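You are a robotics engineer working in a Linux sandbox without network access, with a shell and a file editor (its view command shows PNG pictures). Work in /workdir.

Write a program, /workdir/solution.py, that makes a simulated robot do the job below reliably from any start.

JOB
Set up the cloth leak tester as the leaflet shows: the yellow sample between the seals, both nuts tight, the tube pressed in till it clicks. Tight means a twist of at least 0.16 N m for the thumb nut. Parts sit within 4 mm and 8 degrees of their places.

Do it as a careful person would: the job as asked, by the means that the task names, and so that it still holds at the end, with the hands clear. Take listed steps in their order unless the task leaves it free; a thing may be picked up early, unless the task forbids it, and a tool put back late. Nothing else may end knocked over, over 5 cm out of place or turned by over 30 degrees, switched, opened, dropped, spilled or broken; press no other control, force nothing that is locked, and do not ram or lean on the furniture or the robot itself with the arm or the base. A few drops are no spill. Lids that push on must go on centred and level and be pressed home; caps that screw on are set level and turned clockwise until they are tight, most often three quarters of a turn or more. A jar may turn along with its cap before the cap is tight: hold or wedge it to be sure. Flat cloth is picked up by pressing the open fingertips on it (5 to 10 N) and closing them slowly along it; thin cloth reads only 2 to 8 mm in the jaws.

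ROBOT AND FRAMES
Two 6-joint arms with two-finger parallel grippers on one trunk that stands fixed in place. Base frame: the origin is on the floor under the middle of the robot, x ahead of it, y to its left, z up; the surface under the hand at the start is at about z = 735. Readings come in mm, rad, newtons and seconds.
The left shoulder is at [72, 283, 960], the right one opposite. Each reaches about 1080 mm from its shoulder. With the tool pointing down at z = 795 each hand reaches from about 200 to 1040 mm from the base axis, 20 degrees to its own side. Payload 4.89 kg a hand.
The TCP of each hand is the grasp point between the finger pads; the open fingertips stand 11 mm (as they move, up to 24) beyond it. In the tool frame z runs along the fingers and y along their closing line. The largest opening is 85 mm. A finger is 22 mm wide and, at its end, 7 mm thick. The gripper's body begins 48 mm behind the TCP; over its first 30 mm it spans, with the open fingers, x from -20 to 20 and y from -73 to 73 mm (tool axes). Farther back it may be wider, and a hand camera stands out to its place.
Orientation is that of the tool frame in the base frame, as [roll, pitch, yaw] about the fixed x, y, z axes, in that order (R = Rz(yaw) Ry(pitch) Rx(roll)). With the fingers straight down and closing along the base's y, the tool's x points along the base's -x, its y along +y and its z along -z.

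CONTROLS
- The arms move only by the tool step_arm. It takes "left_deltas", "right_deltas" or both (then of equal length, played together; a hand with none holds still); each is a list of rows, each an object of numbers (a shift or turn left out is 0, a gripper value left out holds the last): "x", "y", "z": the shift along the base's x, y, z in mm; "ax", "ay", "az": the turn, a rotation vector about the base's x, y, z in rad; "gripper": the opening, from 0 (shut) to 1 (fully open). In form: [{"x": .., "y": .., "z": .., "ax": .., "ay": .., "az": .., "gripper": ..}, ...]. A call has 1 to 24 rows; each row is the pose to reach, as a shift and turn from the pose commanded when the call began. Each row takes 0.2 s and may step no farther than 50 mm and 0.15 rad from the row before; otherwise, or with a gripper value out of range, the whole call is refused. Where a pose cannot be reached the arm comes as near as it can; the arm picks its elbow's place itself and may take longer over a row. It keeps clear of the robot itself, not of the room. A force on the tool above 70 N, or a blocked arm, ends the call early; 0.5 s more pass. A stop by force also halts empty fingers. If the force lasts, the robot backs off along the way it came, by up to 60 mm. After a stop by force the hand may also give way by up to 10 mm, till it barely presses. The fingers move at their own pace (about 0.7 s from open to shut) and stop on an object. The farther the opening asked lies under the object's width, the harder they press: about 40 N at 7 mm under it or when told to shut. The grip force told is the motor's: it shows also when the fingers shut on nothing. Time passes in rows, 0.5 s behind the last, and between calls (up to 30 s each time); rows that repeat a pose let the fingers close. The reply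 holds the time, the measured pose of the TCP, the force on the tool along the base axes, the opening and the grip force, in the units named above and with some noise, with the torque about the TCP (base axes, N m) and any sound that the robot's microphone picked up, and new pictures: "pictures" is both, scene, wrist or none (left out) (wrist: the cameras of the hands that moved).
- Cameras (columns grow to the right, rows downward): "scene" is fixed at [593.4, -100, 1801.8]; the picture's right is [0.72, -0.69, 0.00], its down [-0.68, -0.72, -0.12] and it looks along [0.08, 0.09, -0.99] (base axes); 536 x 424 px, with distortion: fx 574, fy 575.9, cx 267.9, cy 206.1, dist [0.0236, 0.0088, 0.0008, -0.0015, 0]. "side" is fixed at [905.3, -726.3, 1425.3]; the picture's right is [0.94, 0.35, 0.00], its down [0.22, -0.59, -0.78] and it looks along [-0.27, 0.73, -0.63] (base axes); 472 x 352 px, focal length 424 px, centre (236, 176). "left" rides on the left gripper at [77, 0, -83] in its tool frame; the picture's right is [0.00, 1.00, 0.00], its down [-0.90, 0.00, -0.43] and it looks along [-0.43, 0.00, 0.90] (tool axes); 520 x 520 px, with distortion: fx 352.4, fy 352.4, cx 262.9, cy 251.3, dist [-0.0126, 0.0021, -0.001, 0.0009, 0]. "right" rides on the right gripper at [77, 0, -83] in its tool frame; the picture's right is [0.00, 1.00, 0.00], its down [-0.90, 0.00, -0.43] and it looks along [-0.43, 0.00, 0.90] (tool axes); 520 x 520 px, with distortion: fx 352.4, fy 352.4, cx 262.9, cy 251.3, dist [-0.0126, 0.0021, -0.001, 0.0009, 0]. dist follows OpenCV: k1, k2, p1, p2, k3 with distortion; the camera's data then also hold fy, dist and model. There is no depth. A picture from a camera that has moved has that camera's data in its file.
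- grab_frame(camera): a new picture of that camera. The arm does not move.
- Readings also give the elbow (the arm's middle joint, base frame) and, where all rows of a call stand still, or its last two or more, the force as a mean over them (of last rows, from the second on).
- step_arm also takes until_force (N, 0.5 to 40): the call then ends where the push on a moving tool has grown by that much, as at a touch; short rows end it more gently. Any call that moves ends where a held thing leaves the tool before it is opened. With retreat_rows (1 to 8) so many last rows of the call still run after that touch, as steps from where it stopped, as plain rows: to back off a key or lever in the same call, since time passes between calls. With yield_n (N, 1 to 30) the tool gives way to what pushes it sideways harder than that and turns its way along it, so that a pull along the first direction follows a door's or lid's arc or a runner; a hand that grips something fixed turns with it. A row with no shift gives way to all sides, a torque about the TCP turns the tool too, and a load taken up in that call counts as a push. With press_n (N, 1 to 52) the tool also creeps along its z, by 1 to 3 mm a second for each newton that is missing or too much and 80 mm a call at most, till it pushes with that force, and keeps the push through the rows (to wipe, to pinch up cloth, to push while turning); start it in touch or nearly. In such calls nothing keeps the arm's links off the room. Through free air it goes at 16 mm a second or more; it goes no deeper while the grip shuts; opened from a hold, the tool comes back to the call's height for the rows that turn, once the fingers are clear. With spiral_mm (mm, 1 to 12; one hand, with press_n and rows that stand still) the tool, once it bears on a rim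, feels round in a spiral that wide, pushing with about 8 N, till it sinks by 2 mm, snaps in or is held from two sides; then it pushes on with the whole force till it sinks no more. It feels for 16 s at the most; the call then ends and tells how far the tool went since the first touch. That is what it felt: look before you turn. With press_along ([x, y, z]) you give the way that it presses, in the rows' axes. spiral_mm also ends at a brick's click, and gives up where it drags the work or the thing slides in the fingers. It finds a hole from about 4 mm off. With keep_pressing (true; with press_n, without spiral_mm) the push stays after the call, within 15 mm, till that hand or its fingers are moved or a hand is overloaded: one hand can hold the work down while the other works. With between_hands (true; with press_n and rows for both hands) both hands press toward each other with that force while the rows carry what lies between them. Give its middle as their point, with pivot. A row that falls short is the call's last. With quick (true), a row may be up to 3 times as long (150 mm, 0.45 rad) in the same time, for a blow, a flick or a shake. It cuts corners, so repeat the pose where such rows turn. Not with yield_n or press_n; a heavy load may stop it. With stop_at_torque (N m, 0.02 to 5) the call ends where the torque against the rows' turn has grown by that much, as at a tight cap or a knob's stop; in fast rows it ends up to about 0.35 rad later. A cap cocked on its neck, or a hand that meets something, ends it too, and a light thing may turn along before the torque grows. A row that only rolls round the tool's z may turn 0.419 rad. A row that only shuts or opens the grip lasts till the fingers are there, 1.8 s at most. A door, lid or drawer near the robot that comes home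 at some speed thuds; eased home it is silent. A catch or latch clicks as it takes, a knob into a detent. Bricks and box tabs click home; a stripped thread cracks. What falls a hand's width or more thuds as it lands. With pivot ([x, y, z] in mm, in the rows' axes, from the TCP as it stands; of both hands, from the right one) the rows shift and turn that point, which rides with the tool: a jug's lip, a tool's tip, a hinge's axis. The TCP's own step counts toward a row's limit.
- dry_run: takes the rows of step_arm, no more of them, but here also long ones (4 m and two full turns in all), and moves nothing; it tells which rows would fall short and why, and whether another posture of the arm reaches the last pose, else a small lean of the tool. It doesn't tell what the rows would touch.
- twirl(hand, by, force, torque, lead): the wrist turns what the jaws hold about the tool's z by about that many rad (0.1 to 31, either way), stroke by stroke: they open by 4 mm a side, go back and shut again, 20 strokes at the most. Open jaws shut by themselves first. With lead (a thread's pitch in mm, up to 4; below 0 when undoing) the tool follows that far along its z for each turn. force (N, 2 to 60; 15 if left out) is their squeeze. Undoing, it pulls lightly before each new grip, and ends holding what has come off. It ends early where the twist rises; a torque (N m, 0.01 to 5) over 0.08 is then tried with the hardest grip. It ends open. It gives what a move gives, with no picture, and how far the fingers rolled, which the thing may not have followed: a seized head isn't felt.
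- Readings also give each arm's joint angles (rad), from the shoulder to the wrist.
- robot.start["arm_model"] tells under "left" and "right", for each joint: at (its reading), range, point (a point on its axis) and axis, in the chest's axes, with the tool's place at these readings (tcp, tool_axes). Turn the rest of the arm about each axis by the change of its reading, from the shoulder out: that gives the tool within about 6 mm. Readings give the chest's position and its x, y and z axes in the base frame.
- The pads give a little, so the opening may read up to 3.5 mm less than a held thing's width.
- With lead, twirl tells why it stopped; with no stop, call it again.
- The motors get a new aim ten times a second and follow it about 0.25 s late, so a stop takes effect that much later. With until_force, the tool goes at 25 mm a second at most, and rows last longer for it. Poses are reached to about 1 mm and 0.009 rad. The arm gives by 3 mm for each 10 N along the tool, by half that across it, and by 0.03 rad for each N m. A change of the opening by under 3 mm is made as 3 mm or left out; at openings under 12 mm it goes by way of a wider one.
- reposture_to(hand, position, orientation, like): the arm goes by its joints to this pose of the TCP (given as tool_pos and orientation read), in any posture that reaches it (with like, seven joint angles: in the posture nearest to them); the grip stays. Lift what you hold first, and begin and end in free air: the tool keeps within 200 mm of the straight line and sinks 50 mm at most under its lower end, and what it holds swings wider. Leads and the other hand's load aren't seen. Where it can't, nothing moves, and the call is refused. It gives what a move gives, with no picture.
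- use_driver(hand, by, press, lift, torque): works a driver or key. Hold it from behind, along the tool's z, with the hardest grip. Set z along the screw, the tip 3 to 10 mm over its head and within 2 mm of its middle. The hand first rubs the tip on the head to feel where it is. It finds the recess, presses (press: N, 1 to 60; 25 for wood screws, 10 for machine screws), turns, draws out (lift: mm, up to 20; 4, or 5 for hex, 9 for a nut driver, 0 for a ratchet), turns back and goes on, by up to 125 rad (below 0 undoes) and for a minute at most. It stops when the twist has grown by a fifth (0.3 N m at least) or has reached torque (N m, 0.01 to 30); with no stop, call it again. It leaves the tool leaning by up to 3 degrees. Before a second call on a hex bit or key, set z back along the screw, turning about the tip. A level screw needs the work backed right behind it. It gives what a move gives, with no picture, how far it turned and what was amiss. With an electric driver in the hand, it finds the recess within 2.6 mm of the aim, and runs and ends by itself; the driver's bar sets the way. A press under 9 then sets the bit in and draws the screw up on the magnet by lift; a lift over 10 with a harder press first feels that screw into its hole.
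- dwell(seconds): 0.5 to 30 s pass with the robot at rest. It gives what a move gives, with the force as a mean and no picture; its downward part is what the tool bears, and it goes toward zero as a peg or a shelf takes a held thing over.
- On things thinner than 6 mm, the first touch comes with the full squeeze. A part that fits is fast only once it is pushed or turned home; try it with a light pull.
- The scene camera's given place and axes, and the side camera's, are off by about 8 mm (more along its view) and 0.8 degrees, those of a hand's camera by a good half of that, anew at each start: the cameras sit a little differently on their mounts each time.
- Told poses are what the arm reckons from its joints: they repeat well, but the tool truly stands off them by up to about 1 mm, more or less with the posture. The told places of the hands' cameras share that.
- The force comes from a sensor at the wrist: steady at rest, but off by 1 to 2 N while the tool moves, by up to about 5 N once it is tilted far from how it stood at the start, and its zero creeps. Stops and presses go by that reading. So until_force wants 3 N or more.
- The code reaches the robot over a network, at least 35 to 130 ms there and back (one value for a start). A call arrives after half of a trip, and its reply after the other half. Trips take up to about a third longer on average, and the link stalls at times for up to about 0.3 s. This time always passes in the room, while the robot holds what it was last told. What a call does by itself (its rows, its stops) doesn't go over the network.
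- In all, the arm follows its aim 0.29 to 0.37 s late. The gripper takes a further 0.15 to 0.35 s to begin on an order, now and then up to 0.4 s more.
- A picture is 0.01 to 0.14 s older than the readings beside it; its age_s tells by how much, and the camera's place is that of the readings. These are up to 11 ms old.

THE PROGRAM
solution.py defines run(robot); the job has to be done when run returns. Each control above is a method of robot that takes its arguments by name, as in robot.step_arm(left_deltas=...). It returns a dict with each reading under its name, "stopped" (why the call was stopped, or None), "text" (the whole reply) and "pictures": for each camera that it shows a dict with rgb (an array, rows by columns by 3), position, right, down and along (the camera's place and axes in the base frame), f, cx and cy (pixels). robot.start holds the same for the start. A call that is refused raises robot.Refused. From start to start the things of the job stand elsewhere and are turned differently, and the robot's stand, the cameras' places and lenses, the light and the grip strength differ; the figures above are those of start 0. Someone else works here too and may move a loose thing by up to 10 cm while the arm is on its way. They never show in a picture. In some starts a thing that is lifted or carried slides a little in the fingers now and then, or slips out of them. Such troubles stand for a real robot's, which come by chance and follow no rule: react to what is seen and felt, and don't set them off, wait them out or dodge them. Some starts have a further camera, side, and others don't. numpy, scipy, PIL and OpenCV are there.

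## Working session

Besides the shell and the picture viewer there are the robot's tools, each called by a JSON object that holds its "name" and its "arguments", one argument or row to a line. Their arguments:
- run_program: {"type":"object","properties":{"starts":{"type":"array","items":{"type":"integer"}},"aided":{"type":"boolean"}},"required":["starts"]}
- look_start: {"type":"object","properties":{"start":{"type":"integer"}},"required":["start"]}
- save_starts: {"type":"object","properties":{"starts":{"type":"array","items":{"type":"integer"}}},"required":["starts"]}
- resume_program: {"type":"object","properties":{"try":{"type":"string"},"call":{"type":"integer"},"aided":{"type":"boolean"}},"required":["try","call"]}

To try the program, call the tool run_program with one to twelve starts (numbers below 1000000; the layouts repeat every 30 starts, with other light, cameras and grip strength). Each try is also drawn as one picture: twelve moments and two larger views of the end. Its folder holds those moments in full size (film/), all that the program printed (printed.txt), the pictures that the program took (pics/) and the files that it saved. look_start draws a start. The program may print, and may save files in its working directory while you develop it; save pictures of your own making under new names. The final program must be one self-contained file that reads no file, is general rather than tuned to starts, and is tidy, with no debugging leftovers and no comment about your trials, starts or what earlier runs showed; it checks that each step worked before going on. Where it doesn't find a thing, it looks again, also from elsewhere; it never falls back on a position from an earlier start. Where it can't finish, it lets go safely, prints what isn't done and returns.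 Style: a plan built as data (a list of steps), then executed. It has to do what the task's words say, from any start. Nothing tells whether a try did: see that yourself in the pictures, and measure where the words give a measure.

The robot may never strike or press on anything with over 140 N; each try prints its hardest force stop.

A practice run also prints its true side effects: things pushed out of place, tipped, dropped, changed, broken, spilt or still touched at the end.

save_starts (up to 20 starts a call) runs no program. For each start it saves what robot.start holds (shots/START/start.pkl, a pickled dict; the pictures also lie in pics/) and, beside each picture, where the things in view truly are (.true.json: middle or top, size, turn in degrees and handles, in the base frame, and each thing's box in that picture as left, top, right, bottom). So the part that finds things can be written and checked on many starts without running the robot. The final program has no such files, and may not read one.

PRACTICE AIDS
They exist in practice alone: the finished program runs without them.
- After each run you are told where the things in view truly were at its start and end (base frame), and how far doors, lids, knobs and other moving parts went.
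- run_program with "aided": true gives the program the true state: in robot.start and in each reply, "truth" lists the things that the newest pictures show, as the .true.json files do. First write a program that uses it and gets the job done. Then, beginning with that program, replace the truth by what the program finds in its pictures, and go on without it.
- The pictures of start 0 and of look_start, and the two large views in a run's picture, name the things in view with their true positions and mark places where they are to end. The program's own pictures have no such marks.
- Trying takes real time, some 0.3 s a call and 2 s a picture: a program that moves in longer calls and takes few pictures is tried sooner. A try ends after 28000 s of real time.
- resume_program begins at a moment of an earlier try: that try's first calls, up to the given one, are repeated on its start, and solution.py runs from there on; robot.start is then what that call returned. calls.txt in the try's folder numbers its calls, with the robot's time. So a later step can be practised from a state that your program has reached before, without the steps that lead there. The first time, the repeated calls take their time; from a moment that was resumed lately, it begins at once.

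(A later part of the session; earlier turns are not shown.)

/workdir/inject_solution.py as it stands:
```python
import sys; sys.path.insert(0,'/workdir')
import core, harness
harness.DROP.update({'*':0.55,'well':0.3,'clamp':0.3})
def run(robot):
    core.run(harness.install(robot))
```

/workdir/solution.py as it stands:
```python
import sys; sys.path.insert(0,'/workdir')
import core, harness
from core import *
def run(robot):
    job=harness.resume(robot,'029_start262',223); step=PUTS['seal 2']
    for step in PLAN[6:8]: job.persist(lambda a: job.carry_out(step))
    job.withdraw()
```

```bash
cd /workdir && cut -c1-170 runs/031_start262/log.txt | head -48
```

```text
===== carry_out put seal 2
  -- locate put seal 2
  -- look_closely put seal 2
1 t647 w557 18r  g85 d [-36.  -55.5  -7. ] err [-0.1 -0.2  0.1] z 1001.0 F [ 0.1 -0.2 -0.3] w 85.2 0.1  
2 t648 w558 1r {'pictures': 'wrist'}  d [0. 0. 0.] err [ 0.   0.1 -0.2] z 1000.8 F [-0.1 -0.2 -0.2] w 85.2 0.1  
3 t653 w562 19r  g85 d [62.7 28.6  7. ] err [-0.2 -0.3  0.3] z 1008.1 F [ 0.  -0.3  0.1] w 85.2 0.0  
4 t654 w563 1r {'pictures': 'wrist'}  d [0. 0. 0.] err [-0.1  0.2 -0.1] z 1008.0 F [-0.1 -0.3  0.2] w 85.2 0.1  
5 t658 w566 17r  g85 d [-14.1  14.8  -0.1] err [-0.3  0.1 -0.3] z 1007.6 F [0.2 0.1 0.1] w 85.2 0.1  
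6 t662 w568 16r  g85 d [-12.   11.9   0.2] err [ 0.4 -0.2  0.6] z 1008.4 F [ 0.4 -0.2  0.1] w 85.2 0.0  
7 t663 w570 1r {'pictures': 'wrist'}  d [0. 0. 0.] err [ 0.   0.1 -0.1] z 1008.3 F [ 0.5 -0.1  0.1] w 85.2 0.1  
   fit[look_closely] seal 2 0.16 tool d [-0.62  0.1  -0.3 ] deg [ 0. -0.  0.]
   found 0.88 [-23.5  71.5  18.6] tilt 1
8 t669 w575 20r  g85 d [  14.7    4.7 -130.4] err [ 0.1  0.2 -0.4] z 877.5 F [-0.1  0.1  0.7] w 85.2 0.0  
9 t670 w577 1r {'pictures': 'wrist'}  d [0. 0. 0.] err [ 0.  -0.1  0.3] z 877.8 F [-0.1  0.   0.8] w 85.2 0.0  
   follow seal 2 0.88 [-23.4  71.5  18.7] tilt 0
10 t676 w581 23r {'until_force': 8} g58 d [  1.4   1.2 -91.9] err [-0.3  0.4  0.2] z 786.1 F [ 0.2 -0.1  0.5] w 58.0 0.1  
11 t676 w582 1r {'pictures': 'wrist'}  d [0. 0. 0.] err [ 0.   0.  -0.1] z 786.0 F [ 0.2 -0.1  0.6] w 58.0 0.1  
12 t678 w584 4r   d [ 0.3 -0.4 -1.3] err [ 0.4 -0.1 -0.5] z 784.2 F [0.  0.2 0.5] w 58.0 0.0  
13 t680 w588 3r  g23 d [0. 0. 0.] err [ 0.3 -0.2  2.2] z 786.4 F [-0.2 -0.7  4.2] w 26.0 13.8  
14 t682 w590 4r   d [ 0.  0. 32.] err [-0.1  0.3 -2.1] z 816.3 F [0.3 0.1 0.3] w 26.0 13.5  
15 t683 w592 1r {'pictures': 'wrist'}  d [0. 0. 0.] err [ 0.   0.  -0.2] z 816.1 F [0.2 0.3 0.1] w 26.0 13.5  
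   load seal 2 0.16 d [1.05 0.06 0.21] deg [-0.   0.2 -0. ]
!!! Trouble: there is no clear way for the arm
  -- recover
16 t685 w596 3r   d [0. 0. 0.] err [0.  0.  0.1] z 816.2 F [0.2 0.1 0.1] w 26.0 14.0  
17 t687 w598 6r   d [ 0.  0. 30.] err [-0.1  0.  -0.1] z 846.1 F [ 0.5  0.1 -0.4] w 26.0 13.4  
===== carry_out put seal 2
18 t692 w604 19r   d [-18.9 -53.8  58.8] err [-0.5  0.   0.5] z 905.4 F [-0.1  0.   0.2] w 26.0 13.8  
19 t693 w606 1r {'pictures': 'wrist'}  d [0. 0. 0.] err [-0.1  0.  -0.1] z 905.3 F [0.1 0.  0.1] w 26.0 13.0  
   load seal 2 0.19 d [-0.08 -0.03  0.09] deg [0.  0.3 0. ]
   fit[sight_host] base 0.80 tool d [-0.05 -0.26 -0.05] deg [ 0. -0. -0.]
   fit[sight_host] well plate 0.75 tool d [0.28 0.17 0.22] deg [ 0.  -0.  -0.1]
20 t696 w609 12r   d [  0.1   0.1 -33.5] err [ 0.1  0.3 -0.3] z 871.5 F [-0.2 -0.2  0.2] w 26.0 13.4  
21 t697 w611 1r {'pictures': 'wrist'}  d [0. 0. 0.] err [ 0.  -0.1 -0.1] z 871.4 F [-0.1  0.   0.2] w 26.0 13.6  
   load seal 2 0.24 d [ 0.1  -0.02 -0.02] deg [-0.   0.2 -0. ]
   fit[sight_host] base 0.78 tool d [0.03 0.19 0.19] deg [ 0. -0.  0.]
   fit[sight_host] well plate 0.78 tool d [ 0.17  0.25 -0.23] deg [-0.  -0.  -0.1]
22 t699 w613 4r   d [ 0.2 -0.2  0.6] err [-0.1 -0.   0.5] z 872.5 F [ 0.1 -0.1  0.2] w 26.0 13.6  
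23 t702 w619 13r {'until_force': 6}  d [  0.    0.  -15.6] err [0.5 0.  9.7] z 866.6 F [-0.3 -0.3  1.4] w 26.0 13.5 STOP row 9: force 
   lowered to [ 0.12  0.54 97.99]
24 t702 w622 1r {'pictures': 'wrist'}  d [0. 0. 0.] err [0.  0.1 0. ] z 866.6 F [-0.3 -0.3  0.3] w 26.0 14.0  
   load seal 2 0.35 d [ 0.55 -0.02 -0.68] deg [-0.  -4.4 -0. ]
25 t720 w709 3r {'press_n': 9, 'spiral_mm': 2, 'press_along': [0, 0, -1]}  d [0. 0. 0.] err [-0.5 -0.8 -2.6] z 864.0 F [0.2 3.8 7. ] w 26.0 14.2  the right tool went sinc
26 t722 w716 7r {'until_force': 6}  d [ 0.   0.  -8.4] err [ 0.2 -0.3  8.5] z 864.1 F [-1.   2.9  1.1] w 25.5 13.2 STOP row 4: force 
   lowered to [ 0.2  -0.34 96.17]
27 t724 w727 1r {'pictures': 'wrist'}  d [0. 0. 0.] err [-0.3 -1.   0.2] z 864.3 F [-2.3  2.7  0.8] w 25.5 14.4  
   load seal 2 0.33 d [-0.24  0.    0.86] deg [-0.   5.  -0.1]
28 t726 w733 3r  g58 d [0. 0. 0.] err [ 0.6 -0.7 -1.1] z 863.2 F [0.1 0.  0.4] w 58.0 0.1  
```

```bash
cd /workdir && cp inject_solution.py solution.py && cp core.py core_v6.py
```

```text
(no output)
```

{"name": "run_program", "arguments": {
  "starts": [269,273,274,275,276,277,280,282,283,285,288,295]
}}

```text
start 269: the program ran to its end; ended at 1460 s after 414 calls; force stops 0; side effects: none; picture: runs/032_start269/film.png
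truly, at the start (base frame, mm): drip cup middle [708.0, -223.0, 769.0], turned 165.0 degrees; leg sleeve middle [516.0, 82.0, 773.0], turned 61.0 degrees; leg sleeve middle [544.0, 56.0, 773.0], turned -129.0 degrees; well plate middle [647.0, -18.0, 769.0], turned -45.0 degrees; seal ring middle [771.0, 7.0, 757.0], turned -45.0 degrees; seal ring middle [711.0, 67.0, 757.0], turned -45.0 degrees; cloth sample hoop middle [651.0, 127.0, 758.0], turned -45.0 degrees; clamp plate middle [972.0, -343.0, 766.0], turned -45.0 degrees; funnel middle [1049.0, -293.0, 776.0], turned -93.0 degrees; thumb nut middle [843.0, -390.0, 753.0], turned -54.0 degrees; thumb nut middle [902.0, -428.0, 753.0], turned -45.0 degrees; sight tube middle [1008.0, -223.0, 821.0], turned -45.0 degrees; grey work board middle [810.0, -180.0, 753.0], turned -45.0 degrees; tester base middle [824.0, -166.0, 807.0], turned -45.0 degrees
truly, at the end (base frame, mm): drip cup middle [825.0, -166.0, 785.0], turned -165.0 degrees; leg sleeve middle [865.0, -207.0, 789.0], turned -82.0 degrees; leg sleeve middle [783.0, -125.0, 789.0], turned -174.0 degrees; well plate middle [824.0, -166.0, 832.0], turned -45.0 degrees; seal ring middle [824.0, -166.0, 843.0], turned -60.0 degrees; seal ring middle [824.0, -166.0, 828.0], turned -74.0 degrees; cloth sample hoop middle [824.0, -166.0, 835.0], turned -2.0 degrees; clamp plate middle [823.0, -166.0, 858.0], turned -45.0 degrees; funnel middle [822.0, -166.0, 1013.0], turned -25.0 degrees; thumb nut middle [865.0, -207.0, 862.0], turned 131.0 degrees; thumb nut middle [783.0, -125.0, 862.0], turned -180.0 degrees; sight tube middle [823.0, -166.0, 930.0], turned -59.0 degrees
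truly, parts that move: door turns from 0 (shut) to 100 (open) degrees: 0 at the start, 0 to 0 on the way, 0 at the end
t184 Trouble: the sleeve 2 slipped out of the fingers
t411 Trouble: the hoop slipped out of the fingers
t537 Trouble: the clamp plate slipped out of the fingers
t867 Trouble: the nut 2 slipped out of the fingers
t1186 Trouble: the tube slipped out of the fingers
t1283 Trouble: the funnel is not between the fingers

start 273: the program ran to its end; ended at 2885 s after 767 calls; force stops 0; side effects: none; picture: runs/032_start273/film.png
truly, at the start (base frame, mm): drip cup middle [712.0, -70.0, 769.0], turned -52.0 degrees; leg sleeve middle [581.0, 101.0, 773.0], turned -7.0 degrees; leg sleeve middle [518.0, 64.0, 773.0], turned -116.0 degrees; well plate middle [647.0, 124.0, 769.0], turned -45.0 degrees; seal ring middle [771.0, 148.0, 757.0], turned -45.0 degrees; seal ring middle [711.0, 209.0, 757.0], turned -45.0 degrees; cloth sample hoop middle [651.0, 269.0, 758.0], turned -45.0 degrees; clamp plate middle [972.0, -202.0, 766.0], turned -45.0 degrees; funnel middle [923.0, -352.0, 776.0], turned -52.0 degrees; thumb nut middle [834.0, -238.0, 753.0], turned 87.0 degrees; thumb nut middle [902.0, -286.0, 753.0], turned -45.0 degrees; sight tube middle [1008.0, -81.0, 821.0], turned -45.0 degrees; grey work board middle [810.0, -39.0, 753.0], turned -45.0 degrees; tester base middle [824.0, -25.0, 807.0], turned -45.0 degrees
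truly, at the end (base frame, mm): drip cup middle [824.0, -25.0, 785.0], turned -66.0 degrees; leg sleeve middle [865.0, -65.0, 789.0], turned -67.0 degrees; leg sleeve middle [783.0, 16.0, 789.0], turned -159.0 degrees; well plate middle [824.0, -25.0, 832.0], turned -45.0 degrees; seal ring middle [824.0, -25.0, 843.0], turned 15.0 degrees; seal ring middle [824.0, -25.0, 828.0], turned -58.0 degrees; cloth sample hoop middle [824.0, -25.0, 835.0], turned -15.0 degrees; clamp plate middle [824.0, -26.0, 859.0], turned -45.0 degrees; funnel middle [923.0, -352.0, 776.0], turned -52.0 degrees; thumb nut middle [782.0, 16.0, 862.0], turned -45.0 degrees; thumb nut middle [982.0, 41.0, 751.0], turned 153.0 degrees; sight tube middle [1008.0, -81.0, 821.0], turned -45.0 degrees
truly, parts that move: door lever turns from 0 (shut) to 40 (open) degrees: -0 at the start, -0 to -0 on the way, -0 at the end
t89 Trouble: the fingers met something on their way to the cup
t120 Trouble: the cup slipped out of the fingers
t262 Trouble: the sleeve 2 slipped out of the fingers
t408 Trouble: the seal 1 slipped out of the fingers
t543 Trouble: the seal 2 slipped out of the fingers
t910 Trouble: the nut 2 slipped out of the fingers
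t997 Trouble: the nut 2 does not sit where it should
t1124 Trouble: there is no way to take the nut 2
t1460 Trouble: there is no way to take the nut 2
t1622 Trouble: there is no way to take the nut 2
t1876 Trouble: there is no way to take the nut 2
t2136 Trouble: there is no way to take the nut 2
t2369 Trouble: there is no way to take the nut 2
t2616 Trouble: there is no way to take the nut 2
t2870 Trouble: there is no way to take the nut 2
t2879 Not done: put the nut 2, tighten the nut 2, tighten the nut 1, put the tube, press the tube, put the funnel

start 274: the program ran to its end; ended at 3191 s after 516 calls; force stops 0; side effects: none; picture: runs/032_start274/film.png
truly, at the start (base frame, mm): drip cup middle [353.0, -45.0, 769.0], turned -151.0 degrees; leg sleeve middle [369.0, -178.0, 773.0], turned 62.0 degrees; leg sleeve middle [344.0, -120.0, 773.0], turned -169.0 degrees; well plate middle [495.0, 130.0, 769.0], turned -90.0 degrees; seal ring middle [600.0, 60.0, 757.0], turned -90.0 degrees; seal ring middle [600.0, 145.0, 757.0], turned -90.0 degrees; cloth sample hoop middle [600.0, 230.0, 758.0], turned -90.0 degrees; clamp plate middle [495.0, -330.0, 766.0], turned -90.0 degrees; funnel middle [623.0, -331.0, 776.0], turned -73.0 degrees; thumb nut middle [385.0, -270.0, 753.0], turned -90.0 degrees; thumb nut middle [385.0, -340.0, 753.0], turned -90.0 degrees; sight tube middle [605.0, -270.0, 821.0], turned -90.0 degrees; tester leaflet middle [776.0, -93.0, 868.0], turned -91.0 degrees; tester base middle [515.0, -100.0, 807.0], turned -90.0 degrees; grey work board middle [495.0, -100.0, 753.0], turned -90.0 degrees
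truly, at the end (base frame, mm): drip cup middle [515.0, -100.0, 785.0], turned 179.0 degrees; leg sleeve middle [515.0, -158.0, 789.0], turned 81.0 degrees; leg sleeve middle [515.0, -42.0, 789.0], turned -172.0 degrees; well plate middle [515.0, -100.0, 832.0], turned -90.0 degrees; seal ring middle [516.0, -100.0, 843.0], turned -150.0 degrees; seal ring middle [515.0, -100.0, 828.0], turned -119.0 degrees; cloth sample hoop middle [515.0, -100.0, 835.0], turned -164.0 degrees; clamp plate middle [515.0, -100.0, 859.0], turned -90.0 degrees; funnel middle [623.0, -331.0, 776.0], turned -73.0 degrees; thumb nut middle [515.0, -42.0, 862.0], turned 170.0 degrees; thumb nut middle [515.0, -158.0, 862.0], turned 136.0 degrees; sight tube middle [605.0, -270.0, 821.0], turned -90.0 degrees
t368 Trouble: the seal 2 slipped out of the fingers
t745 Trouble: the nut 2 slipped out of the fingers
t1067 Trouble: the nut 2 did not come tight
t1302 Trouble: the nut 2 did not come tight
t1538 Trouble: the nut 2 did not come tight
t1773 Trouble: the nut 2 did not come tight
t2008 Trouble: the nut 2 did not come tight
t2241 Trouble: the nut 2 did not come tight
t2477 Trouble: the nut 2 did not come tight
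t2712 Trouble: the nut 2 did not come tight
t2947 Trouble: the nut 2 did not come tight
t3181 Trouble: the nut 2 did not come tight
t3186 Not done: tighten the nut 2, tighten the nut 1, put the tube, press the tube, put the funnel

start 275: the program ran to its end; ended at 1651 s after 472 calls; force stops 0; side effects: none; picture: runs/032_start275/film.png
truly, at the start (base frame, mm): drip cup middle [920.0, -42.0, 769.0], turned -33.0 degrees; leg sleeve middle [755.0, -197.0, 773.0], turned 116.0 degrees; leg sleeve middle [694.0, -37.0, 773.0], turned -145.0 degrees; well plate middle [647.0, 53.0, 769.0], turned -45.0 degrees; seal ring middle [771.0, 78.0, 757.0], turned -45.0 degrees; seal ring middle [711.0, 138.0, 757.0], turned -45.0 degrees; cloth sample hoop middle [651.0, 198.0, 758.0], turned -45.0 degrees; clamp plate middle [972.0, -272.0, 766.0], turned -45.0 degrees; funnel middle [940.0, -446.0, 776.0], turned 135.0 degrees; thumb nut middle [852.0, -308.0, 753.0], turned -45.0 degrees; thumb nut middle [902.0, -357.0, 753.0], turned -45.0 degrees; sight tube middle [1008.0, -152.0, 821.0], turned -45.0 degrees; tester base middle [824.0, -95.0, 807.0], turned -45.0 degrees; grey work board middle [810.0, -110.0, 753.0], turned -45.0 degrees
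truly, at the end (base frame, mm): drip cup middle [824.0, -96.0, 785.0], turned 41.0 degrees; leg sleeve middle [783.0, -54.0, 789.0], turned 98.0 degrees; leg sleeve middle [865.0, -136.0, 789.0], turned 81.0 degrees; well plate middle [824.0, -95.0, 832.0], turned -45.0 degrees; seal ring middle [825.0, -96.0, 843.0], turned -105.0 degrees; seal ring middle [823.0, -95.0, 828.0], turned -75.0 degrees; cloth sample hoop middle [825.0, -96.0, 835.0], turned -84.0 degrees; clamp plate middle [824.0, -95.0, 859.0], turned -45.0 degrees; funnel middle [940.0, -446.0, 776.0], turned 135.0 degrees; thumb nut middle [744.0, -217.0, 760.0], turned -46.0 degrees; thumb nut middle [902.0, -357.0, 753.0], turned -45.0 degrees; sight tube middle [1008.0, -152.0, 821.0], turned -45.0 degrees
truly, parts that move: door turns from 0 (shut) to 100 (open) degrees: 0 at the start, 0 to 0 on the way, 0 at the end
t125 Trouble: the sleeve 1 slipped out of the fingers
t164 Trouble: the sleeve 1 slipped out of the fingers
t274 Trouble: the sleeve 2 slipped out of the fingers
t476 Trouble: the hoop slipped out of the fingers
t557 Trouble: the seal 2 slipped out of the fingers
t778 Trouble: the nut 1 slipped out of the fingers
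t1180 Trouble: no hold on the nut 1 gets it to its seat
t1213 Trouble: the nut 1 is not between the fingers
t1262 Trouble: the fingers met something on their way to the nut 1
t1315 Trouble: the fingers met something on their way to the nut 1
t1370 Trouble: the fingers met something on their way to the nut 1
t1436 Trouble: the nut 1 does not stay in one place
t1505 Trouble: the fingers met something on their way to the nut 1
t1587 Trouble: the fingers met something on their way to the nut 1
t1641 Trouble: the fingers met something on their way to the nut 1
t1647 Not done: put the nut 1, tighten the nut 1, put the nut 2, tighten the nut 2, tighten the nut 1, put the tube, press the tube, put the funnel

start 276: the program ran to its end; ended at 1463 s after 416 calls; force stops 0; side effects: none; picture: runs/032_start276/film.png
truly, at the start (base frame, mm): drip cup middle [566.0, -95.0, 769.0], turned 75.0 degrees; leg sleeve middle [653.0, -124.0, 773.0], turned -87.0 degrees; leg sleeve middle [524.0, -377.0, 773.0], turned -168.0 degrees; well plate middle [495.0, -270.0, 769.0], turned -90.0 degrees; seal ring middle [600.0, -340.0, 757.0], turned -90.0 degrees; seal ring middle [600.0, -255.0, 757.0], turned -90.0 degrees; cloth sample hoop middle [600.0, -170.0, 758.0], turned -90.0 degrees; clamp plate middle [495.0, -730.0, 766.0], turned -90.0 degrees; funnel middle [552.0, -864.0, 776.0], turned -23.0 degrees; thumb nut middle [404.0, -687.0, 753.0], turned 1.0 degrees; thumb nut middle [385.0, -740.0, 753.0], turned -90.0 degrees; sight tube middle [605.0, -670.0, 821.0], turned -90.0 degrees
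truly, at the end (base frame, mm): drip cup middle [515.0, -500.0, 785.0], turned 59.0 degrees; leg sleeve middle [515.0, -559.0, 789.0], turned 130.0 degrees; leg sleeve middle [515.0, -442.0, 789.0], turned 97.0 degrees; well plate middle [515.0, -501.0, 832.0], turned -90.0 degrees; seal ring middle [514.0, -501.0, 828.0], turned -113.0 degrees; seal ring middle [514.0, -501.0, 843.0], turned -120.0 degrees; cloth sample hoop middle [514.0, -500.0, 835.0], turned -165.0 degrees; clamp plate middle [515.0, -501.0, 858.0], turned -91.0 degrees; funnel middle [515.0, -502.0, 1013.0], turned -30.0 degrees; thumb nut middle [515.0, -442.0, 862.0], turned -114.0 degrees; thumb nut middle [514.0, -558.0, 862.0], turned 138.0 degrees; sight tube middle [515.0, -501.0, 930.0], turned -53.0 degrees
t148 Trouble: the sleeve 1 slipped out of the fingers
t213 Trouble: the fingers met something on their way to the sleeve 1
t586 Trouble: the clamp plate slipped out of the fingers
t688 Trouble: the nut 1 slipped out of the fingers
t968 Trouble: the nut 2 slipped out of the fingers
t1264 Trouble: the tube slipped out of the fingers
t1362 Trouble: the funnel slipped out of the fingers

start 277: the program ran to its end; ended at 1547 s after 463 calls; force stops 0; side effects: none; picture: runs/032_start277/film.png
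truly, at the start (base frame, mm): drip cup middle [624.0, -104.0, 769.0], turned -54.0 degrees; leg sleeve middle [673.0, -233.0, 773.0], turned -43.0 degrees; leg sleeve middle [528.0, -6.0, 773.0], turned -18.0 degrees; well plate middle [647.0, -18.0, 769.0], turned -45.0 degrees; seal ring middle [771.0, 7.0, 757.0], turned -45.0 degrees; seal ring middle [711.0, 67.0, 757.0], turned -45.0 degrees; cloth sample hoop middle [651.0, 127.0, 758.0], turned -45.0 degrees; clamp plate middle [972.0, -343.0, 766.0], turned -45.0 degrees; funnel middle [1056.0, -440.0, 776.0], turned -32.0 degrees; thumb nut middle [842.0, -374.0, 753.0], turned -55.0 degrees; thumb nut middle [902.0, -428.0, 753.0], turned -45.0 degrees; sight tube middle [1008.0, -223.0, 821.0], turned -45.0 degrees
truly, at the end (base frame, mm): drip cup middle [823.0, -167.0, 785.0], turned -24.0 degrees; leg sleeve middle [783.0, -125.0, 789.0], turned -14.0 degrees; leg sleeve middle [865.0, -207.0, 789.0], turned -81.0 degrees; well plate middle [823.0, -166.0, 832.0], turned -45.0 degrees; seal ring middle [824.0, -167.0, 843.0], turned -27.0 degrees; seal ring middle [824.0, -166.0, 828.0], turned -45.0 degrees; cloth sample hoop middle [823.0, -166.0, 835.0], turned -155.0 degrees; clamp plate middle [823.0, -166.0, 858.0], turned -45.0 degrees; funnel middle [824.0, -166.0, 1013.0], turned -60.0 degrees; thumb nut middle [783.0, -125.0, 862.0], turned 164.0 degrees; thumb nut middle [865.0, -207.0, 862.0], turned 150.0 degrees; sight tube middle [823.0, -166.0, 930.0], turned -85.0 degrees
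truly, parts that move: door turns from 0 (shut) to 100 (open) degrees: 0 at the start, 0 to 0 on the way, 0 at the end
t213 Trouble: the sleeve 2 slipped out of the fingers
t395 Trouble: the seal 1 slipped out of the fingers
t485 Trouble: the hoop slipped out of the fingers
t577 Trouble: the seal 2 slipped out of the fingers
t668 Trouble: the clamp plate slipped out of the fingers
t768 Trouble: the nut 1 slipped out of the fingers
t1329 Trouble: the tube slipped out of the fingers
t1437 Trouble: the funnel slipped out of the fingers

start 280: the program ran to its end; ended at 1207 s after 362 calls; force stops 0; side effects: none; picture: runs/032_start280/film.png
truly, at the start (base frame, mm): drip cup middle [499.0, 146.0, 769.0], turned -92.0 degrees; leg sleeve middle [707.0, -206.0, 773.0], turned 82.0 degrees; leg sleeve middle [651.0, -87.0, 773.0], turned 63.0 degrees; well plate middle [612.0, 18.0, 769.0], turned -45.0 degrees; seal ring middle [735.0, 42.0, 757.0], turned -45.0 degrees; seal ring middle [675.0, 103.0, 757.0], turned -45.0 degrees; cloth sample hoop middle [615.0, 163.0, 758.0], turned -45.0 degrees; clamp plate middle [937.0, -308.0, 766.0], turned -45.0 degrees; funnel middle [1047.0, -298.0, 776.0], turned -165.0 degrees; thumb nut middle [817.0, -343.0, 753.0], turned -45.0 degrees; thumb nut middle [855.0, -381.0, 753.0], turned -145.0 degrees; sight tube middle [972.0, -187.0, 821.0], turned -45.0 degrees; grey work board middle [774.0, -145.0, 753.0], turned -45.0 degrees; tester base middle [788.0, -131.0, 807.0], turned -45.0 degrees
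truly, at the end (base frame, mm): drip cup middle [789.0, -130.0, 785.0], turned -106.0 degrees; leg sleeve middle [747.0, -90.0, 789.0], turned 127.0 degrees; leg sleeve middle [830.0, -172.0, 789.0], turned 82.0 degrees; well plate middle [789.0, -131.0, 832.0], turned -45.0 degrees; seal ring middle [789.0, -132.0, 843.0], turned -75.0 degrees; seal ring middle [790.0, -132.0, 828.0], turned -76.0 degrees; cloth sample hoop middle [789.0, -131.0, 835.0], turned -120.0 degrees; clamp plate middle [788.0, -130.0, 858.0], turned -45.0 degrees; funnel middle [788.0, -130.0, 1013.0], turned 165.0 degrees; thumb nut middle [747.0, -90.0, 862.0], turned -174.0 degrees; thumb nut middle [829.0, -172.0, 862.0], turned 73.0 degrees; sight tube middle [788.0, -130.0, 930.0], turned 0.0 degrees
truly, parts that move: door lever turns from 0 (shut) to 40 (open) degrees: -0 at the start, -0 to -0 on the way, -0 at the end; door turns from 0 (shut) to 100 (open) degrees: 0 at the start, 0 to 0 on the way, 0 at the end
t97 Trouble: the cup slipped out of the fingers
t183 Trouble: the sleeve 1 slipped out of the fingers
t532 Trouble: the nut 1 slipped out of the fingers
t1058 Trouble: the tube slipped out of the fingers

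start 282: the program ran to its end; ended at 1278 s after 372 calls; force stops 0; side effects: none; picture: runs/032_start282/film.png
truly, at the start (base frame, mm): drip cup middle [615.0, -176.0, 764.0], turned 155.0 degrees; leg sleeve middle [541.0, -40.0, 773.0], turned 110.0 degrees; leg sleeve middle [629.0, -93.0, 773.0], turned -48.0 degrees; well plate middle [682.0, 18.0, 769.0], turned -45.0 degrees; seal ring middle [806.0, 42.0, 757.0], turned -45.0 degrees; seal ring middle [746.0, 103.0, 757.0], turned -45.0 degrees; cloth sample hoop middle [686.0, 163.0, 758.0], turned -45.0 degrees; clamp plate middle [1008.0, -308.0, 766.0], turned -45.0 degrees; funnel middle [1119.0, -308.0, 776.0], turned -62.0 degrees; thumb nut middle [887.0, -343.0, 753.0], turned -45.0 degrees; thumb nut middle [937.0, -392.0, 753.0], turned -45.0 degrees; sight tube middle [1043.0, -187.0, 821.0], turned -45.0 degrees
truly, at the end (base frame, mm): drip cup middle [859.0, -131.0, 785.0], turned -144.0 degrees; leg sleeve middle [900.0, -172.0, 789.0], turned 22.0 degrees; leg sleeve middle [818.0, -90.0, 789.0], turned -78.0 degrees; well plate middle [860.0, -131.0, 832.0], turned -45.0 degrees; seal ring middle [859.0, -132.0, 843.0], turned -74.0 degrees; seal ring middle [860.0, -132.0, 828.0], turned -75.0 degrees; cloth sample hoop middle [859.0, -131.0, 835.0], turned -88.0 degrees; clamp plate middle [859.0, -131.0, 858.0], turned -45.0 degrees; funnel middle [859.0, -132.0, 1013.0], turned -127.0 degrees; thumb nut middle [818.0, -90.0, 862.0], turned 137.0 degrees; thumb nut middle [900.0, -172.0, 862.0], turned 79.0 degrees; sight tube middle [859.0, -131.0, 930.0], turned -75.0 degrees
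truly, parts that move: door turns from 0 (shut) to 100 (open) degrees: 0 at the start, 0 to 0 on the way, 0 at the end
t332 Trouble: the hoop slipped out of the fingers
t519 Trouble: the nut 1 slipped out of the fingers
t794 Trouble: the nut 2 slipped out of the fingers
t1094 Trouble: the tube slipped out of the fingers
t1196 Trouble: the funnel slipped out of the fingers

start 283: the program ran to its end; ended at 1459 s after 432 calls; force stops 0; side effects: none; picture: runs/032_start283/film.png
truly, at the start (base frame, mm): drip cup middle [448.0, 7.0, 769.0], turned 18.0 degrees; leg sleeve middle [453.0, -75.0, 762.0], turned -99.0 degrees; leg sleeve middle [544.0, -127.0, 773.0], turned 22.0 degrees; well plate middle [612.0, 18.0, 769.0], turned -45.0 degrees; seal ring middle [735.0, 42.0, 757.0], turned -45.0 degrees; seal ring middle [675.0, 103.0, 757.0], turned -45.0 degrees; cloth sample hoop middle [615.0, 163.0, 758.0], turned -45.0 degrees; clamp plate middle [937.0, -308.0, 766.0], turned -45.0 degrees; funnel middle [1102.0, -279.0, 776.0], turned -92.0 degrees; thumb nut middle [832.0, -335.0, 753.0], turned 145.0 degrees; thumb nut middle [866.0, -392.0, 753.0], turned -45.0 degrees; sight tube middle [972.0, -187.0, 821.0], turned -45.0 degrees; grey work board middle [774.0, -145.0, 753.0], turned -45.0 degrees; tester base middle [788.0, -131.0, 807.0], turned -45.0 degrees
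truly, at the end (base frame, mm): drip cup middle [788.0, -131.0, 785.0], turned -13.0 degrees; leg sleeve middle [748.0, -90.0, 789.0], turned -172.0 degrees; leg sleeve middle [830.0, -172.0, 789.0], turned 2.0 degrees; well plate middle [789.0, -131.0, 832.0], turned -45.0 degrees; seal ring middle [788.0, -131.0, 843.0], turned -75.0 degrees; seal ring middle [789.0, -132.0, 828.0], turned -60.0 degrees; cloth sample hoop middle [789.0, -131.0, 835.0], turned -120.0 degrees; clamp plate middle [788.0, -130.0, 858.0], turned -45.0 degrees; funnel middle [789.0, -129.0, 1013.0], turned -91.0 degrees; thumb nut middle [747.0, -90.0, 862.0], turned -20.0 degrees; thumb nut middle [829.0, -172.0, 862.0], turned -176.0 degrees; sight tube middle [788.0, -130.0, 930.0], turned -15.0 degrees
truly, parts that move: door turns from 0 (shut) to 100 (open) degrees: 0 at the start, 0 to 0 on the way, 0 at the end
t174 Trouble: the sleeve 1 slipped out of the fingers
t267 Trouble: the sleeve 2 slipped out of the fingers
t374 Trouble: the well plate slipped out of the fingers
t491 Trouble: the seal 1 slipped out of the fingers
t704 Trouble: the nut 1 slipped out of the fingers
t983 Trouble: the nut 2 is not between the fingers
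t1012 Trouble: the nut 2 slipped out of the fingers
t1379 Trouble: the funnel slipped out of the fingers

start 285: the program ran to its end; ended at 582 s after 191 calls; force stops 0; side effects: none; picture: runs/032_start285/film.png
truly, at the start (base frame, mm): drip cup middle [318.0, -646.0, 769.0], turned -97.0 degrees; leg sleeve middle [503.0, -419.0, 773.0], turned -79.0 degrees; leg sleeve middle [310.0, -207.0, 773.0], turned -95.0 degrees; well plate middle [445.0, -320.0, 769.0], turned -90.0 degrees; seal ring middle [550.0, -390.0, 757.0], turned -90.0 degrees; seal ring middle [550.0, -305.0, 757.0], turned -90.0 degrees; cloth sample hoop middle [550.0, -220.0, 758.0], turned -90.0 degrees; clamp plate middle [445.0, -780.0, 766.0], turned -90.0 degrees; funnel middle [603.0, -873.0, 776.0], turned 178.0 degrees; thumb nut middle [335.0, -720.0, 753.0], turned -90.0 degrees; thumb nut middle [332.0, -774.0, 753.0], turned -141.0 degrees; sight tube middle [555.0, -720.0, 821.0], turned -90.0 degrees
truly, at the end (base frame, mm): drip cup middle [465.0, -550.0, 785.0], turned -21.0 degrees; leg sleeve middle [465.0, -492.0, 789.0], turned -99.0 degrees; leg sleeve middle [465.0, -608.0, 789.0], turned 98.0 degrees; well plate middle [345.0, -430.0, 761.0], turned -90.0 degrees; seal ring middle [550.0, -390.0, 757.0], turned -90.0 degrees; seal ring middle [550.0, -305.0, 757.0], turned -90.0 degrees; cloth sample hoop middle [550.0, -220.0, 758.0], turned -90.0 degrees; clamp plate middle [445.0, -780.0, 766.0], turned -90.0 degrees; funnel middle [603.0, -873.0, 776.0], turned 178.0 degrees; thumb nut middle [335.0, -720.0, 753.0], turned -90.0 degrees; thumb nut middle [332.0, -774.0, 753.0], turned -141.0 degrees; sight tube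 middle [555.0, -720.0, 821.0], turned -90.0 degrees
t106 Trouble: the cup slipped out of the fingers
t416 Trouble: the sleeve 2 slipped out of the fingers
t547 Trouble: the well plate slipped out of the fingers
t556 Trouble: the arm was stopped on its way: the arm fell short
t562 Trouble: the arm was stopped on its way: the arm fell short
t565 Trouble: the arm was stopped on its way: the arm fell short
t567 Trouble: the arm was stopped on its way: the arm fell short
t570 Trouble: the arm was stopped on its way: the arm fell short
t572 Trouble: the arm was stopped on its way: the arm fell short
t574 Trouble: the arm was stopped on its way: the arm fell short
t576 Trouble: the arm was stopped on its way: the arm fell short
t579 Trouble: the arm was stopped on its way: the arm fell short
t580 Not done: put the well plate, put the seal 1, put the hoop, put the seal 2, put the clamp plate, put the nut 1, tighten the nut 1, put the nut 2, tighten the nut 2, tighten the nut 1, put the tube, press the tube, put the funnel

start 288: the program ran to its end; ended at 1259 s after 371 calls; force stops 0; side effects: none; picture: runs/032_start288/film.png
truly, at the start (base frame, mm): drip cup middle [431.0, -21.0, 769.0], turned -143.0 degrees; leg sleeve middle [595.0, 243.0, 744.0], turned 55.0 degrees; leg sleeve middle [676.0, -174.0, 773.0], turned -86.0 degrees; well plate middle [647.0, -18.0, 769.0], turned -45.0 degrees; seal ring middle [771.0, 7.0, 757.0], turned -45.0 degrees; seal ring middle [711.0, 67.0, 757.0], turned -45.0 degrees; cloth sample hoop middle [651.0, 127.0, 758.0], turned -45.0 degrees; clamp plate middle [972.0, -343.0, 766.0], turned -45.0 degrees; funnel middle [1119.0, -330.0, 776.0], turned 127.0 degrees; thumb nut middle [837.0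, -368.0, 753.0], turned -132.0 degrees; thumb nut middle [902.0, -428.0, 753.0], turned -45.0 degrees; sight tube middle [1008.0, -223.0, 821.0], turned -45.0 degrees; grey work board middle [810.0, -180.0, 753.0], turned -45.0 degrees; tester base middle [824.0, -166.0, 807.0], turned -45.0 degrees
truly, at the end (base frame, mm): drip cup middle [824.0, -166.0, 785.0], turned -113.0 degrees; leg sleeve middle [865.0, -207.0, 789.0], turned -7.0 degrees; leg sleeve middle [783.0, -125.0, 789.0], turned -115.0 degrees; well plate middle [824.0, -166.0, 832.0], turned -46.0 degrees; seal ring middle [824.0, -166.0, 843.0], turned -57.0 degrees; seal ring middle [824.0, -165.0, 828.0], turned -60.0 degrees; cloth sample hoop middle [824.0, -166.0, 835.0], turned -49.0 degrees; clamp plate middle [823.0, -166.0, 858.0], turned -45.0 degrees; funnel middle [823.0, -165.0, 1013.0], turned 97.0 degrees; thumb nut middle [783.0, -125.0, 862.0], turned 76.0 degrees; thumb nut middle [865.0, -207.0, 862.0], turned 171.0 degrees; sight tube middle [823.0, -166.0, 930.0], turned -59.0 degrees
truly, parts that move: door lever turns from 0 (shut) to 40 (open) degrees: -0 at the start, -0 to -0 on the way, -0 at the end; door turns from 0 (shut) to 100 (open) degrees: 0 at the start, 0 to 0 on the way, 0 at the end
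t365 Trouble: the hoop slipped out of the fingers
t446 Trouble: the seal 2 slipped out of the fingers
t571 Trouble: the nut 1 slipped out of the fingers
t1097 Trouble: the tube slipped out of the fingers

start 295: the program ran to its end; ended at 1909 s after 562 calls; force stops 0; side effects: none; picture: runs/032_start295/film.png
truly, at the start (base frame, mm): drip cup middle [591.0, 78.0, 769.0], turned 101.0 degrees; leg sleeve middle [735.0, -62.0, 773.0], turned -117.0 degrees; leg sleeve middle [706.0, 3.0, 773.0], turned -148.0 degrees; well plate middle [612.0, 230.0, 769.0], turned -45.0 degrees; seal ring middle [735.0, 255.0, 757.0], turned -45.0 degrees; seal ring middle [675.0, 315.0, 757.0], turned -45.0 degrees; cloth sample hoop middle [615.0, 375.0, 758.0], turned -45.0 degrees; clamp plate middle [937.0, -95.0, 766.0], turned -45.0 degrees; funnel middle [1061.0, -73.0, 776.0], turned 30.0 degrees; thumb nut middle [793.0, -136.0, 753.0], turned -9.0 degrees; thumb nut middle [852.0, -185.0, 753.0], turned -72.0 degrees; sight tube middle [972.0, 25.0, 821.0], turned -45.0 degrees; grey work board middle [774.0, 67.0, 753.0], turned -45.0 degrees; tester base middle [788.0, 81.0, 807.0], turned -45.0 degrees
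truly, at the end (base frame, mm): drip cup middle [788.0, 80.0, 785.0], turned 68.0 degrees; leg sleeve middle [829.0, 40.0, 789.0], turned 128.0 degrees; leg sleeve middle [747.0, 122.0, 789.0], turned 172.0 degrees; well plate middle [788.0, 80.0, 832.0], turned -45.0 degrees; seal ring middle [788.0, 80.0, 843.0], turned -63.0 degrees; seal ring middle [788.0, 80.0, 828.0], turned -120.0 degrees; cloth sample hoop middle [788.0, 80.0, 835.0], turned -120.0 degrees; clamp plate middle [788.0, 81.0, 858.0], turned -45.0 degrees; funnel middle [787.0, 83.0, 1013.0], turned -166.0 degrees; thumb nut middle [747.0, 122.0, 862.0], turned -140.0 degrees; thumb nut middle [829.0, 40.0, 862.0], turned 129.0 degrees; sight tube middle [788.0, 81.0, 930.0], turned -74.0 degrees
t101 Trouble: the cup slipped out of the fingers
t191 Trouble: the sleeve 1 slipped out of the fingers
t253 Trouble: the sleeve 1 is not between the fingers
t369 Trouble: the sleeve 2 slipped out of the fingers
t687 Trouble: the seal 2 slipped out of the fingers
t737 Trouble: the fingers did not get the seal 2
t1149 Trouble: the nut 2 slipped out of the fingers
```

```bash
cd /workdir && cp core.py solution.py; sed -n '/DROP nut 2/,$p' runs/032_start274/log.txt | grep -v "fit\[\|pictures" | cut -c1-330 | sed -E 's/ w[0-9]+ / /; s/ +/ /g' | head -56
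```

```text
 DROP nut 2 at [ 71.1 11. 154.5]
229 t745 15r g40 d [116.2 114.4 98.7] err [ 0.3 -0.4 0.1] z 921.4 F [-1.2 -0.2 -0.4] w 40.3 0.1 heard: thud
!!! Trouble: the nut 2 slipped out of the fingers
 -- recover
230 t747 3r g52 d [0. 0. 0.] err [0. 0. 0.] z 921.4 F [-1.3 -0.1 -0.6] w 52.4 0.1 
231 t751 16r d [ 0. 0. 125.] err [0. 0.1 0.5] z 1046.9 F [-1. 0. -1.] w 52.4 0.1 
===== carry_out put nut 2
 -- locate put nut 2
 -- look_closely put nut 2
232 t754 12r g85 d [-59.4 -0.4 48.3] err [ 0.3 -0.1 -0.3] z 1094.9 F [-0.5 0.4 -0.5] w 85.1 0.1 
234 t760 19r g85 d [ 66. -18.3 7.1] err [-0.6 0. -0.2] z 1101.9 F [-0.8 0.3 -0.2] w 85.1 0.1 
236 t765 17r g85 d [ 0.5 19.1 0.3] err [0.4 0.1 0.2] z 1102.3 F [-1.4 -0.6 -0.9] w 85.1 0.0 
237 t769 17r g85 d [-0.6 17.5 -0.2] err [-0.2 0.1 0.4] z 1102.5 F [-1. 0.1 -0.5] w 85.1 0.2 
 found 0.83 [168.9 55. 2. ] tilt 2
239 t775 16r g85 d [ 30.1 -121.1 -239.6] err [-0. -0.1 -0.3] z 862.6 F [-1.2 0.7 -0.5] w 85.1 0.0 
 follow nut 2 0.81 [168.8 54.8 2. ] tilt 0
241 t783 24r g85 d [ -4.9 -13.6 0.7] err [0.4 0.4 0. ] z 863.5 F [-1.1 0.4 -0.5] w 85.1 0.0 
 follow nut 2 0.80 [168.7 54.7 2.1] tilt 0
243 t790 23r {'until_force': 8} g42 d [ 4.8 8.8 -91. ] err [-0.7 -0.3 -0. ] z 772.5 F [-1.1 0.2 -0.4] w 42.8 0.1 
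245 t793 4r d [ 0.6 1.2 -0.6] err [ 0.5 -0. -0.3] z 771.6 F [-1.2 0. -0.4] w 42.8 0.0 
246 t794 3r g20 d [0. 0. 0.] err [0. 0. 0.1] z 771.7 F [-1.2 0. -0.3] w 28.4 24.2 
247 t796 4r d [ 0. 0. 32.] err [-0.5 0. 0.1] z 803.8 F [-1. 0. -2.] w 28.4 24.7 
 load nut 2 0.56 d [-1.74 -0. 2.71] deg [-0. -1. -0.]
249 t799 6r d [-34.3 21.2 23.8] err [ 0.3 0.5 -0. ] z 827.6 F [-1. -0.2 -1.4] w 28.4 23.6 
250 t803 13r d [-0.3 89.5 98.9] err [ 0.3 -0.1 0.1] z 926.6 F [-1.1 0.1 -1.5] w 28.4 23.4 
 load nut 2 0.50 d [0.08 0.03 0.01] deg [-0. 0.1 -0. ]
252 t806 9r d [ -0.3 0.2 -22.7] err [-0.3 -0.2 -0.4] z 903.6 F [-1.2 0.4 -1. ] w 28.4 24.1 
 load nut 2 0.49 d [ 0.03 0.01 -0.04] deg [-0. 0.4 -0. ]
254 t809 4r d [0.5 0.2 0.3] err [ 0.4 -0.1 -0.5] z 903.5 F [-0.9 0.1 -0.8] w 28.4 24.0 
255 t812 20r {'until_force': 6} d [ 0. 0. -24.] err [-0.6 -0.4 14. ] z 893.5 F [-1.4 -0.7 -1.4] w 28.4 23.8 STOP row 12: force 
 lowered to [ 58.51 -0.22 115.54]
256 t814 3r g42 d [0. 0. 0.] err [0.2 0.1 0.3] z 893.8 F [-1. -0.2 -0.5] w 42.8 0.0 
257 t816 7r d [ 0. 0. 40.] err [0.3 0.5 0.2] z 934.0 F [-1. 0.3 -0.7] w 42.8 0.0 
 seated nut 2 0.56 [-1.2 0.4]
 -- review
259 t822 20r g85 d [-8.8 1.5 54.5] err [-0. -0.1 -0.1] z 988.4 F [-0.9 0.5 -0.6] w 84.8 0.2 
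261 t828 19r g85 d [12.9 -8.9 0.1] err [-0.3 0.1 0.2] z 988.7 F [-1.3 -0.3 -0.4] w 84.8 0.1 
263 t833 17r g85 d [-0.9 8.4 -2.6] err [-0.2 0.6 -0.4] z 985.7 F [-1.3 -0.2 -0.1] w 84.8 0.0 
264 t837 17r g85 d [1.3 9. 2.8] err [ 0.3 -0.9 0.4] z 988.9 F [-1. 0.1 0. ] w 84.8 0.0 
 seated nut 2 0.57 [-2.3 0.2]
===== carry_out tighten nut 2
266 t840 6r g42 d [ -3.8 -8.5 -87.1] err [-0.2 0.1 0.1] z 901.8 F [-1. 0.2 -0.4] w 43.2 0.1 
 seated nut 2 0.42 [-1.5 1.5]
268 t844 7r {'until_force': 8} d [ 0.4 -0.4 -19.9] err [-0.2 0.3 -0.2] z 881.9 F [-1.1 0.4 0.2] w 43.2 0.1 
269 t873 twirl {'hand': 'right', 'by': 6.283185307179586, 'force': 15, 'torque': 0.27, 'lead': 1.25} d [0. 0. 0.] err [ 0.1 -0.6 -0.2] z 881.7 F [-0.7 0.2 0. ] w 42.5 0.0 fingers rolled: 6.283 | strokes: 3
 seated nut 2 0.34 [-1.4 1.6]
271 t875 1r {'until_force': 8} d [-0.1 0.3 0.4] err [ 0. -0.4 -0.3] z 881.8 F [-1.1 -0.1 -0.7] w 42.5 0.0 
272 t905 twirl {'hand': 'right', 'by': 6.283185307179586, 'force': 15, 'torque': 0.27, 'lead': 1.25} d [0. 0. 0.] err [0.1 0.1 0. ] z 881.8 F [-1.3 0. -0.2] w 42.5 0.1 fingers rolled: 6.283 | strokes: 3
 seated nut 2 0.31 [-1.3 2. ]
274 t907 1r {'until_force': 8} d [-0.2 0.3 0.4] err [ 0.2 -0.3 -0.4] z 881.8 F [-1. 0. -0.1] w 42.5 0.1 
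275 t937 twirl {'hand': 'right', 'by': 6.283185307179586, 'force': 15, 'torque': 0.27, 'lead': 1.25} d [0. 0. 0.] err [ 0. -0.2 0.1] z 881.9 F [-1.5 0. -0.5] w 42.5 0.1 fingers rolled: 6.283 | strokes: 3
 seated nut 2 0.35 [-1.5 2.1]
277 t939 1r {'until_force': 8} d [-0.3 0.4 0.3] err [ 0.3 -0.4 -0.3] z 881.9 F [-1. -0.3 -0.4] w 42.5 0.0 
278 t968 twirl {'hand': 'right', 'by': 6.283185307179586, 'force': 15, 'torque': 0.27, 'lead': 1.25} d [0. 0. 0.] err [-0.4 0.4 0.6] z 882.5 F [-0.5 0.3 -0.3] w 42.5 0.0 fingers rolled: 6.283 | strokes: 3
 seated nut 2 0.25 [-0.7 0.2]
280 t970 1r {'until_force': 8} d [ 0.3 0. -0.3] err [-0.3 0.3 -0.5] z 881.7 F [-0.3 0.2 0.4] w 42.5 0.0 
```

```bash
cd /workdir && export OMP_NUM_THREADS=1 && ls runs/032_start274/v2[3-5]*.pkl | tr '\n' ' ' && CROP=110,60,410,400 python3 ov.py 1.3 4 runs/032_start274/v{235,240,242,244,248,251,258,267}.pkl
```

```text
runs/032_start274/v233.pkl runs/032_start274/v235.pkl runs/032_start274/v238.pkl runs/032_start274/v240.pkl runs/032_start274/v242.pkl runs/032_start274/v244.pkl runs/032_start274/v248.pkl runs/032_start274/v251.pkl runs/032_start274/v253.pkl runs/032_start274/v258.pkl 
```

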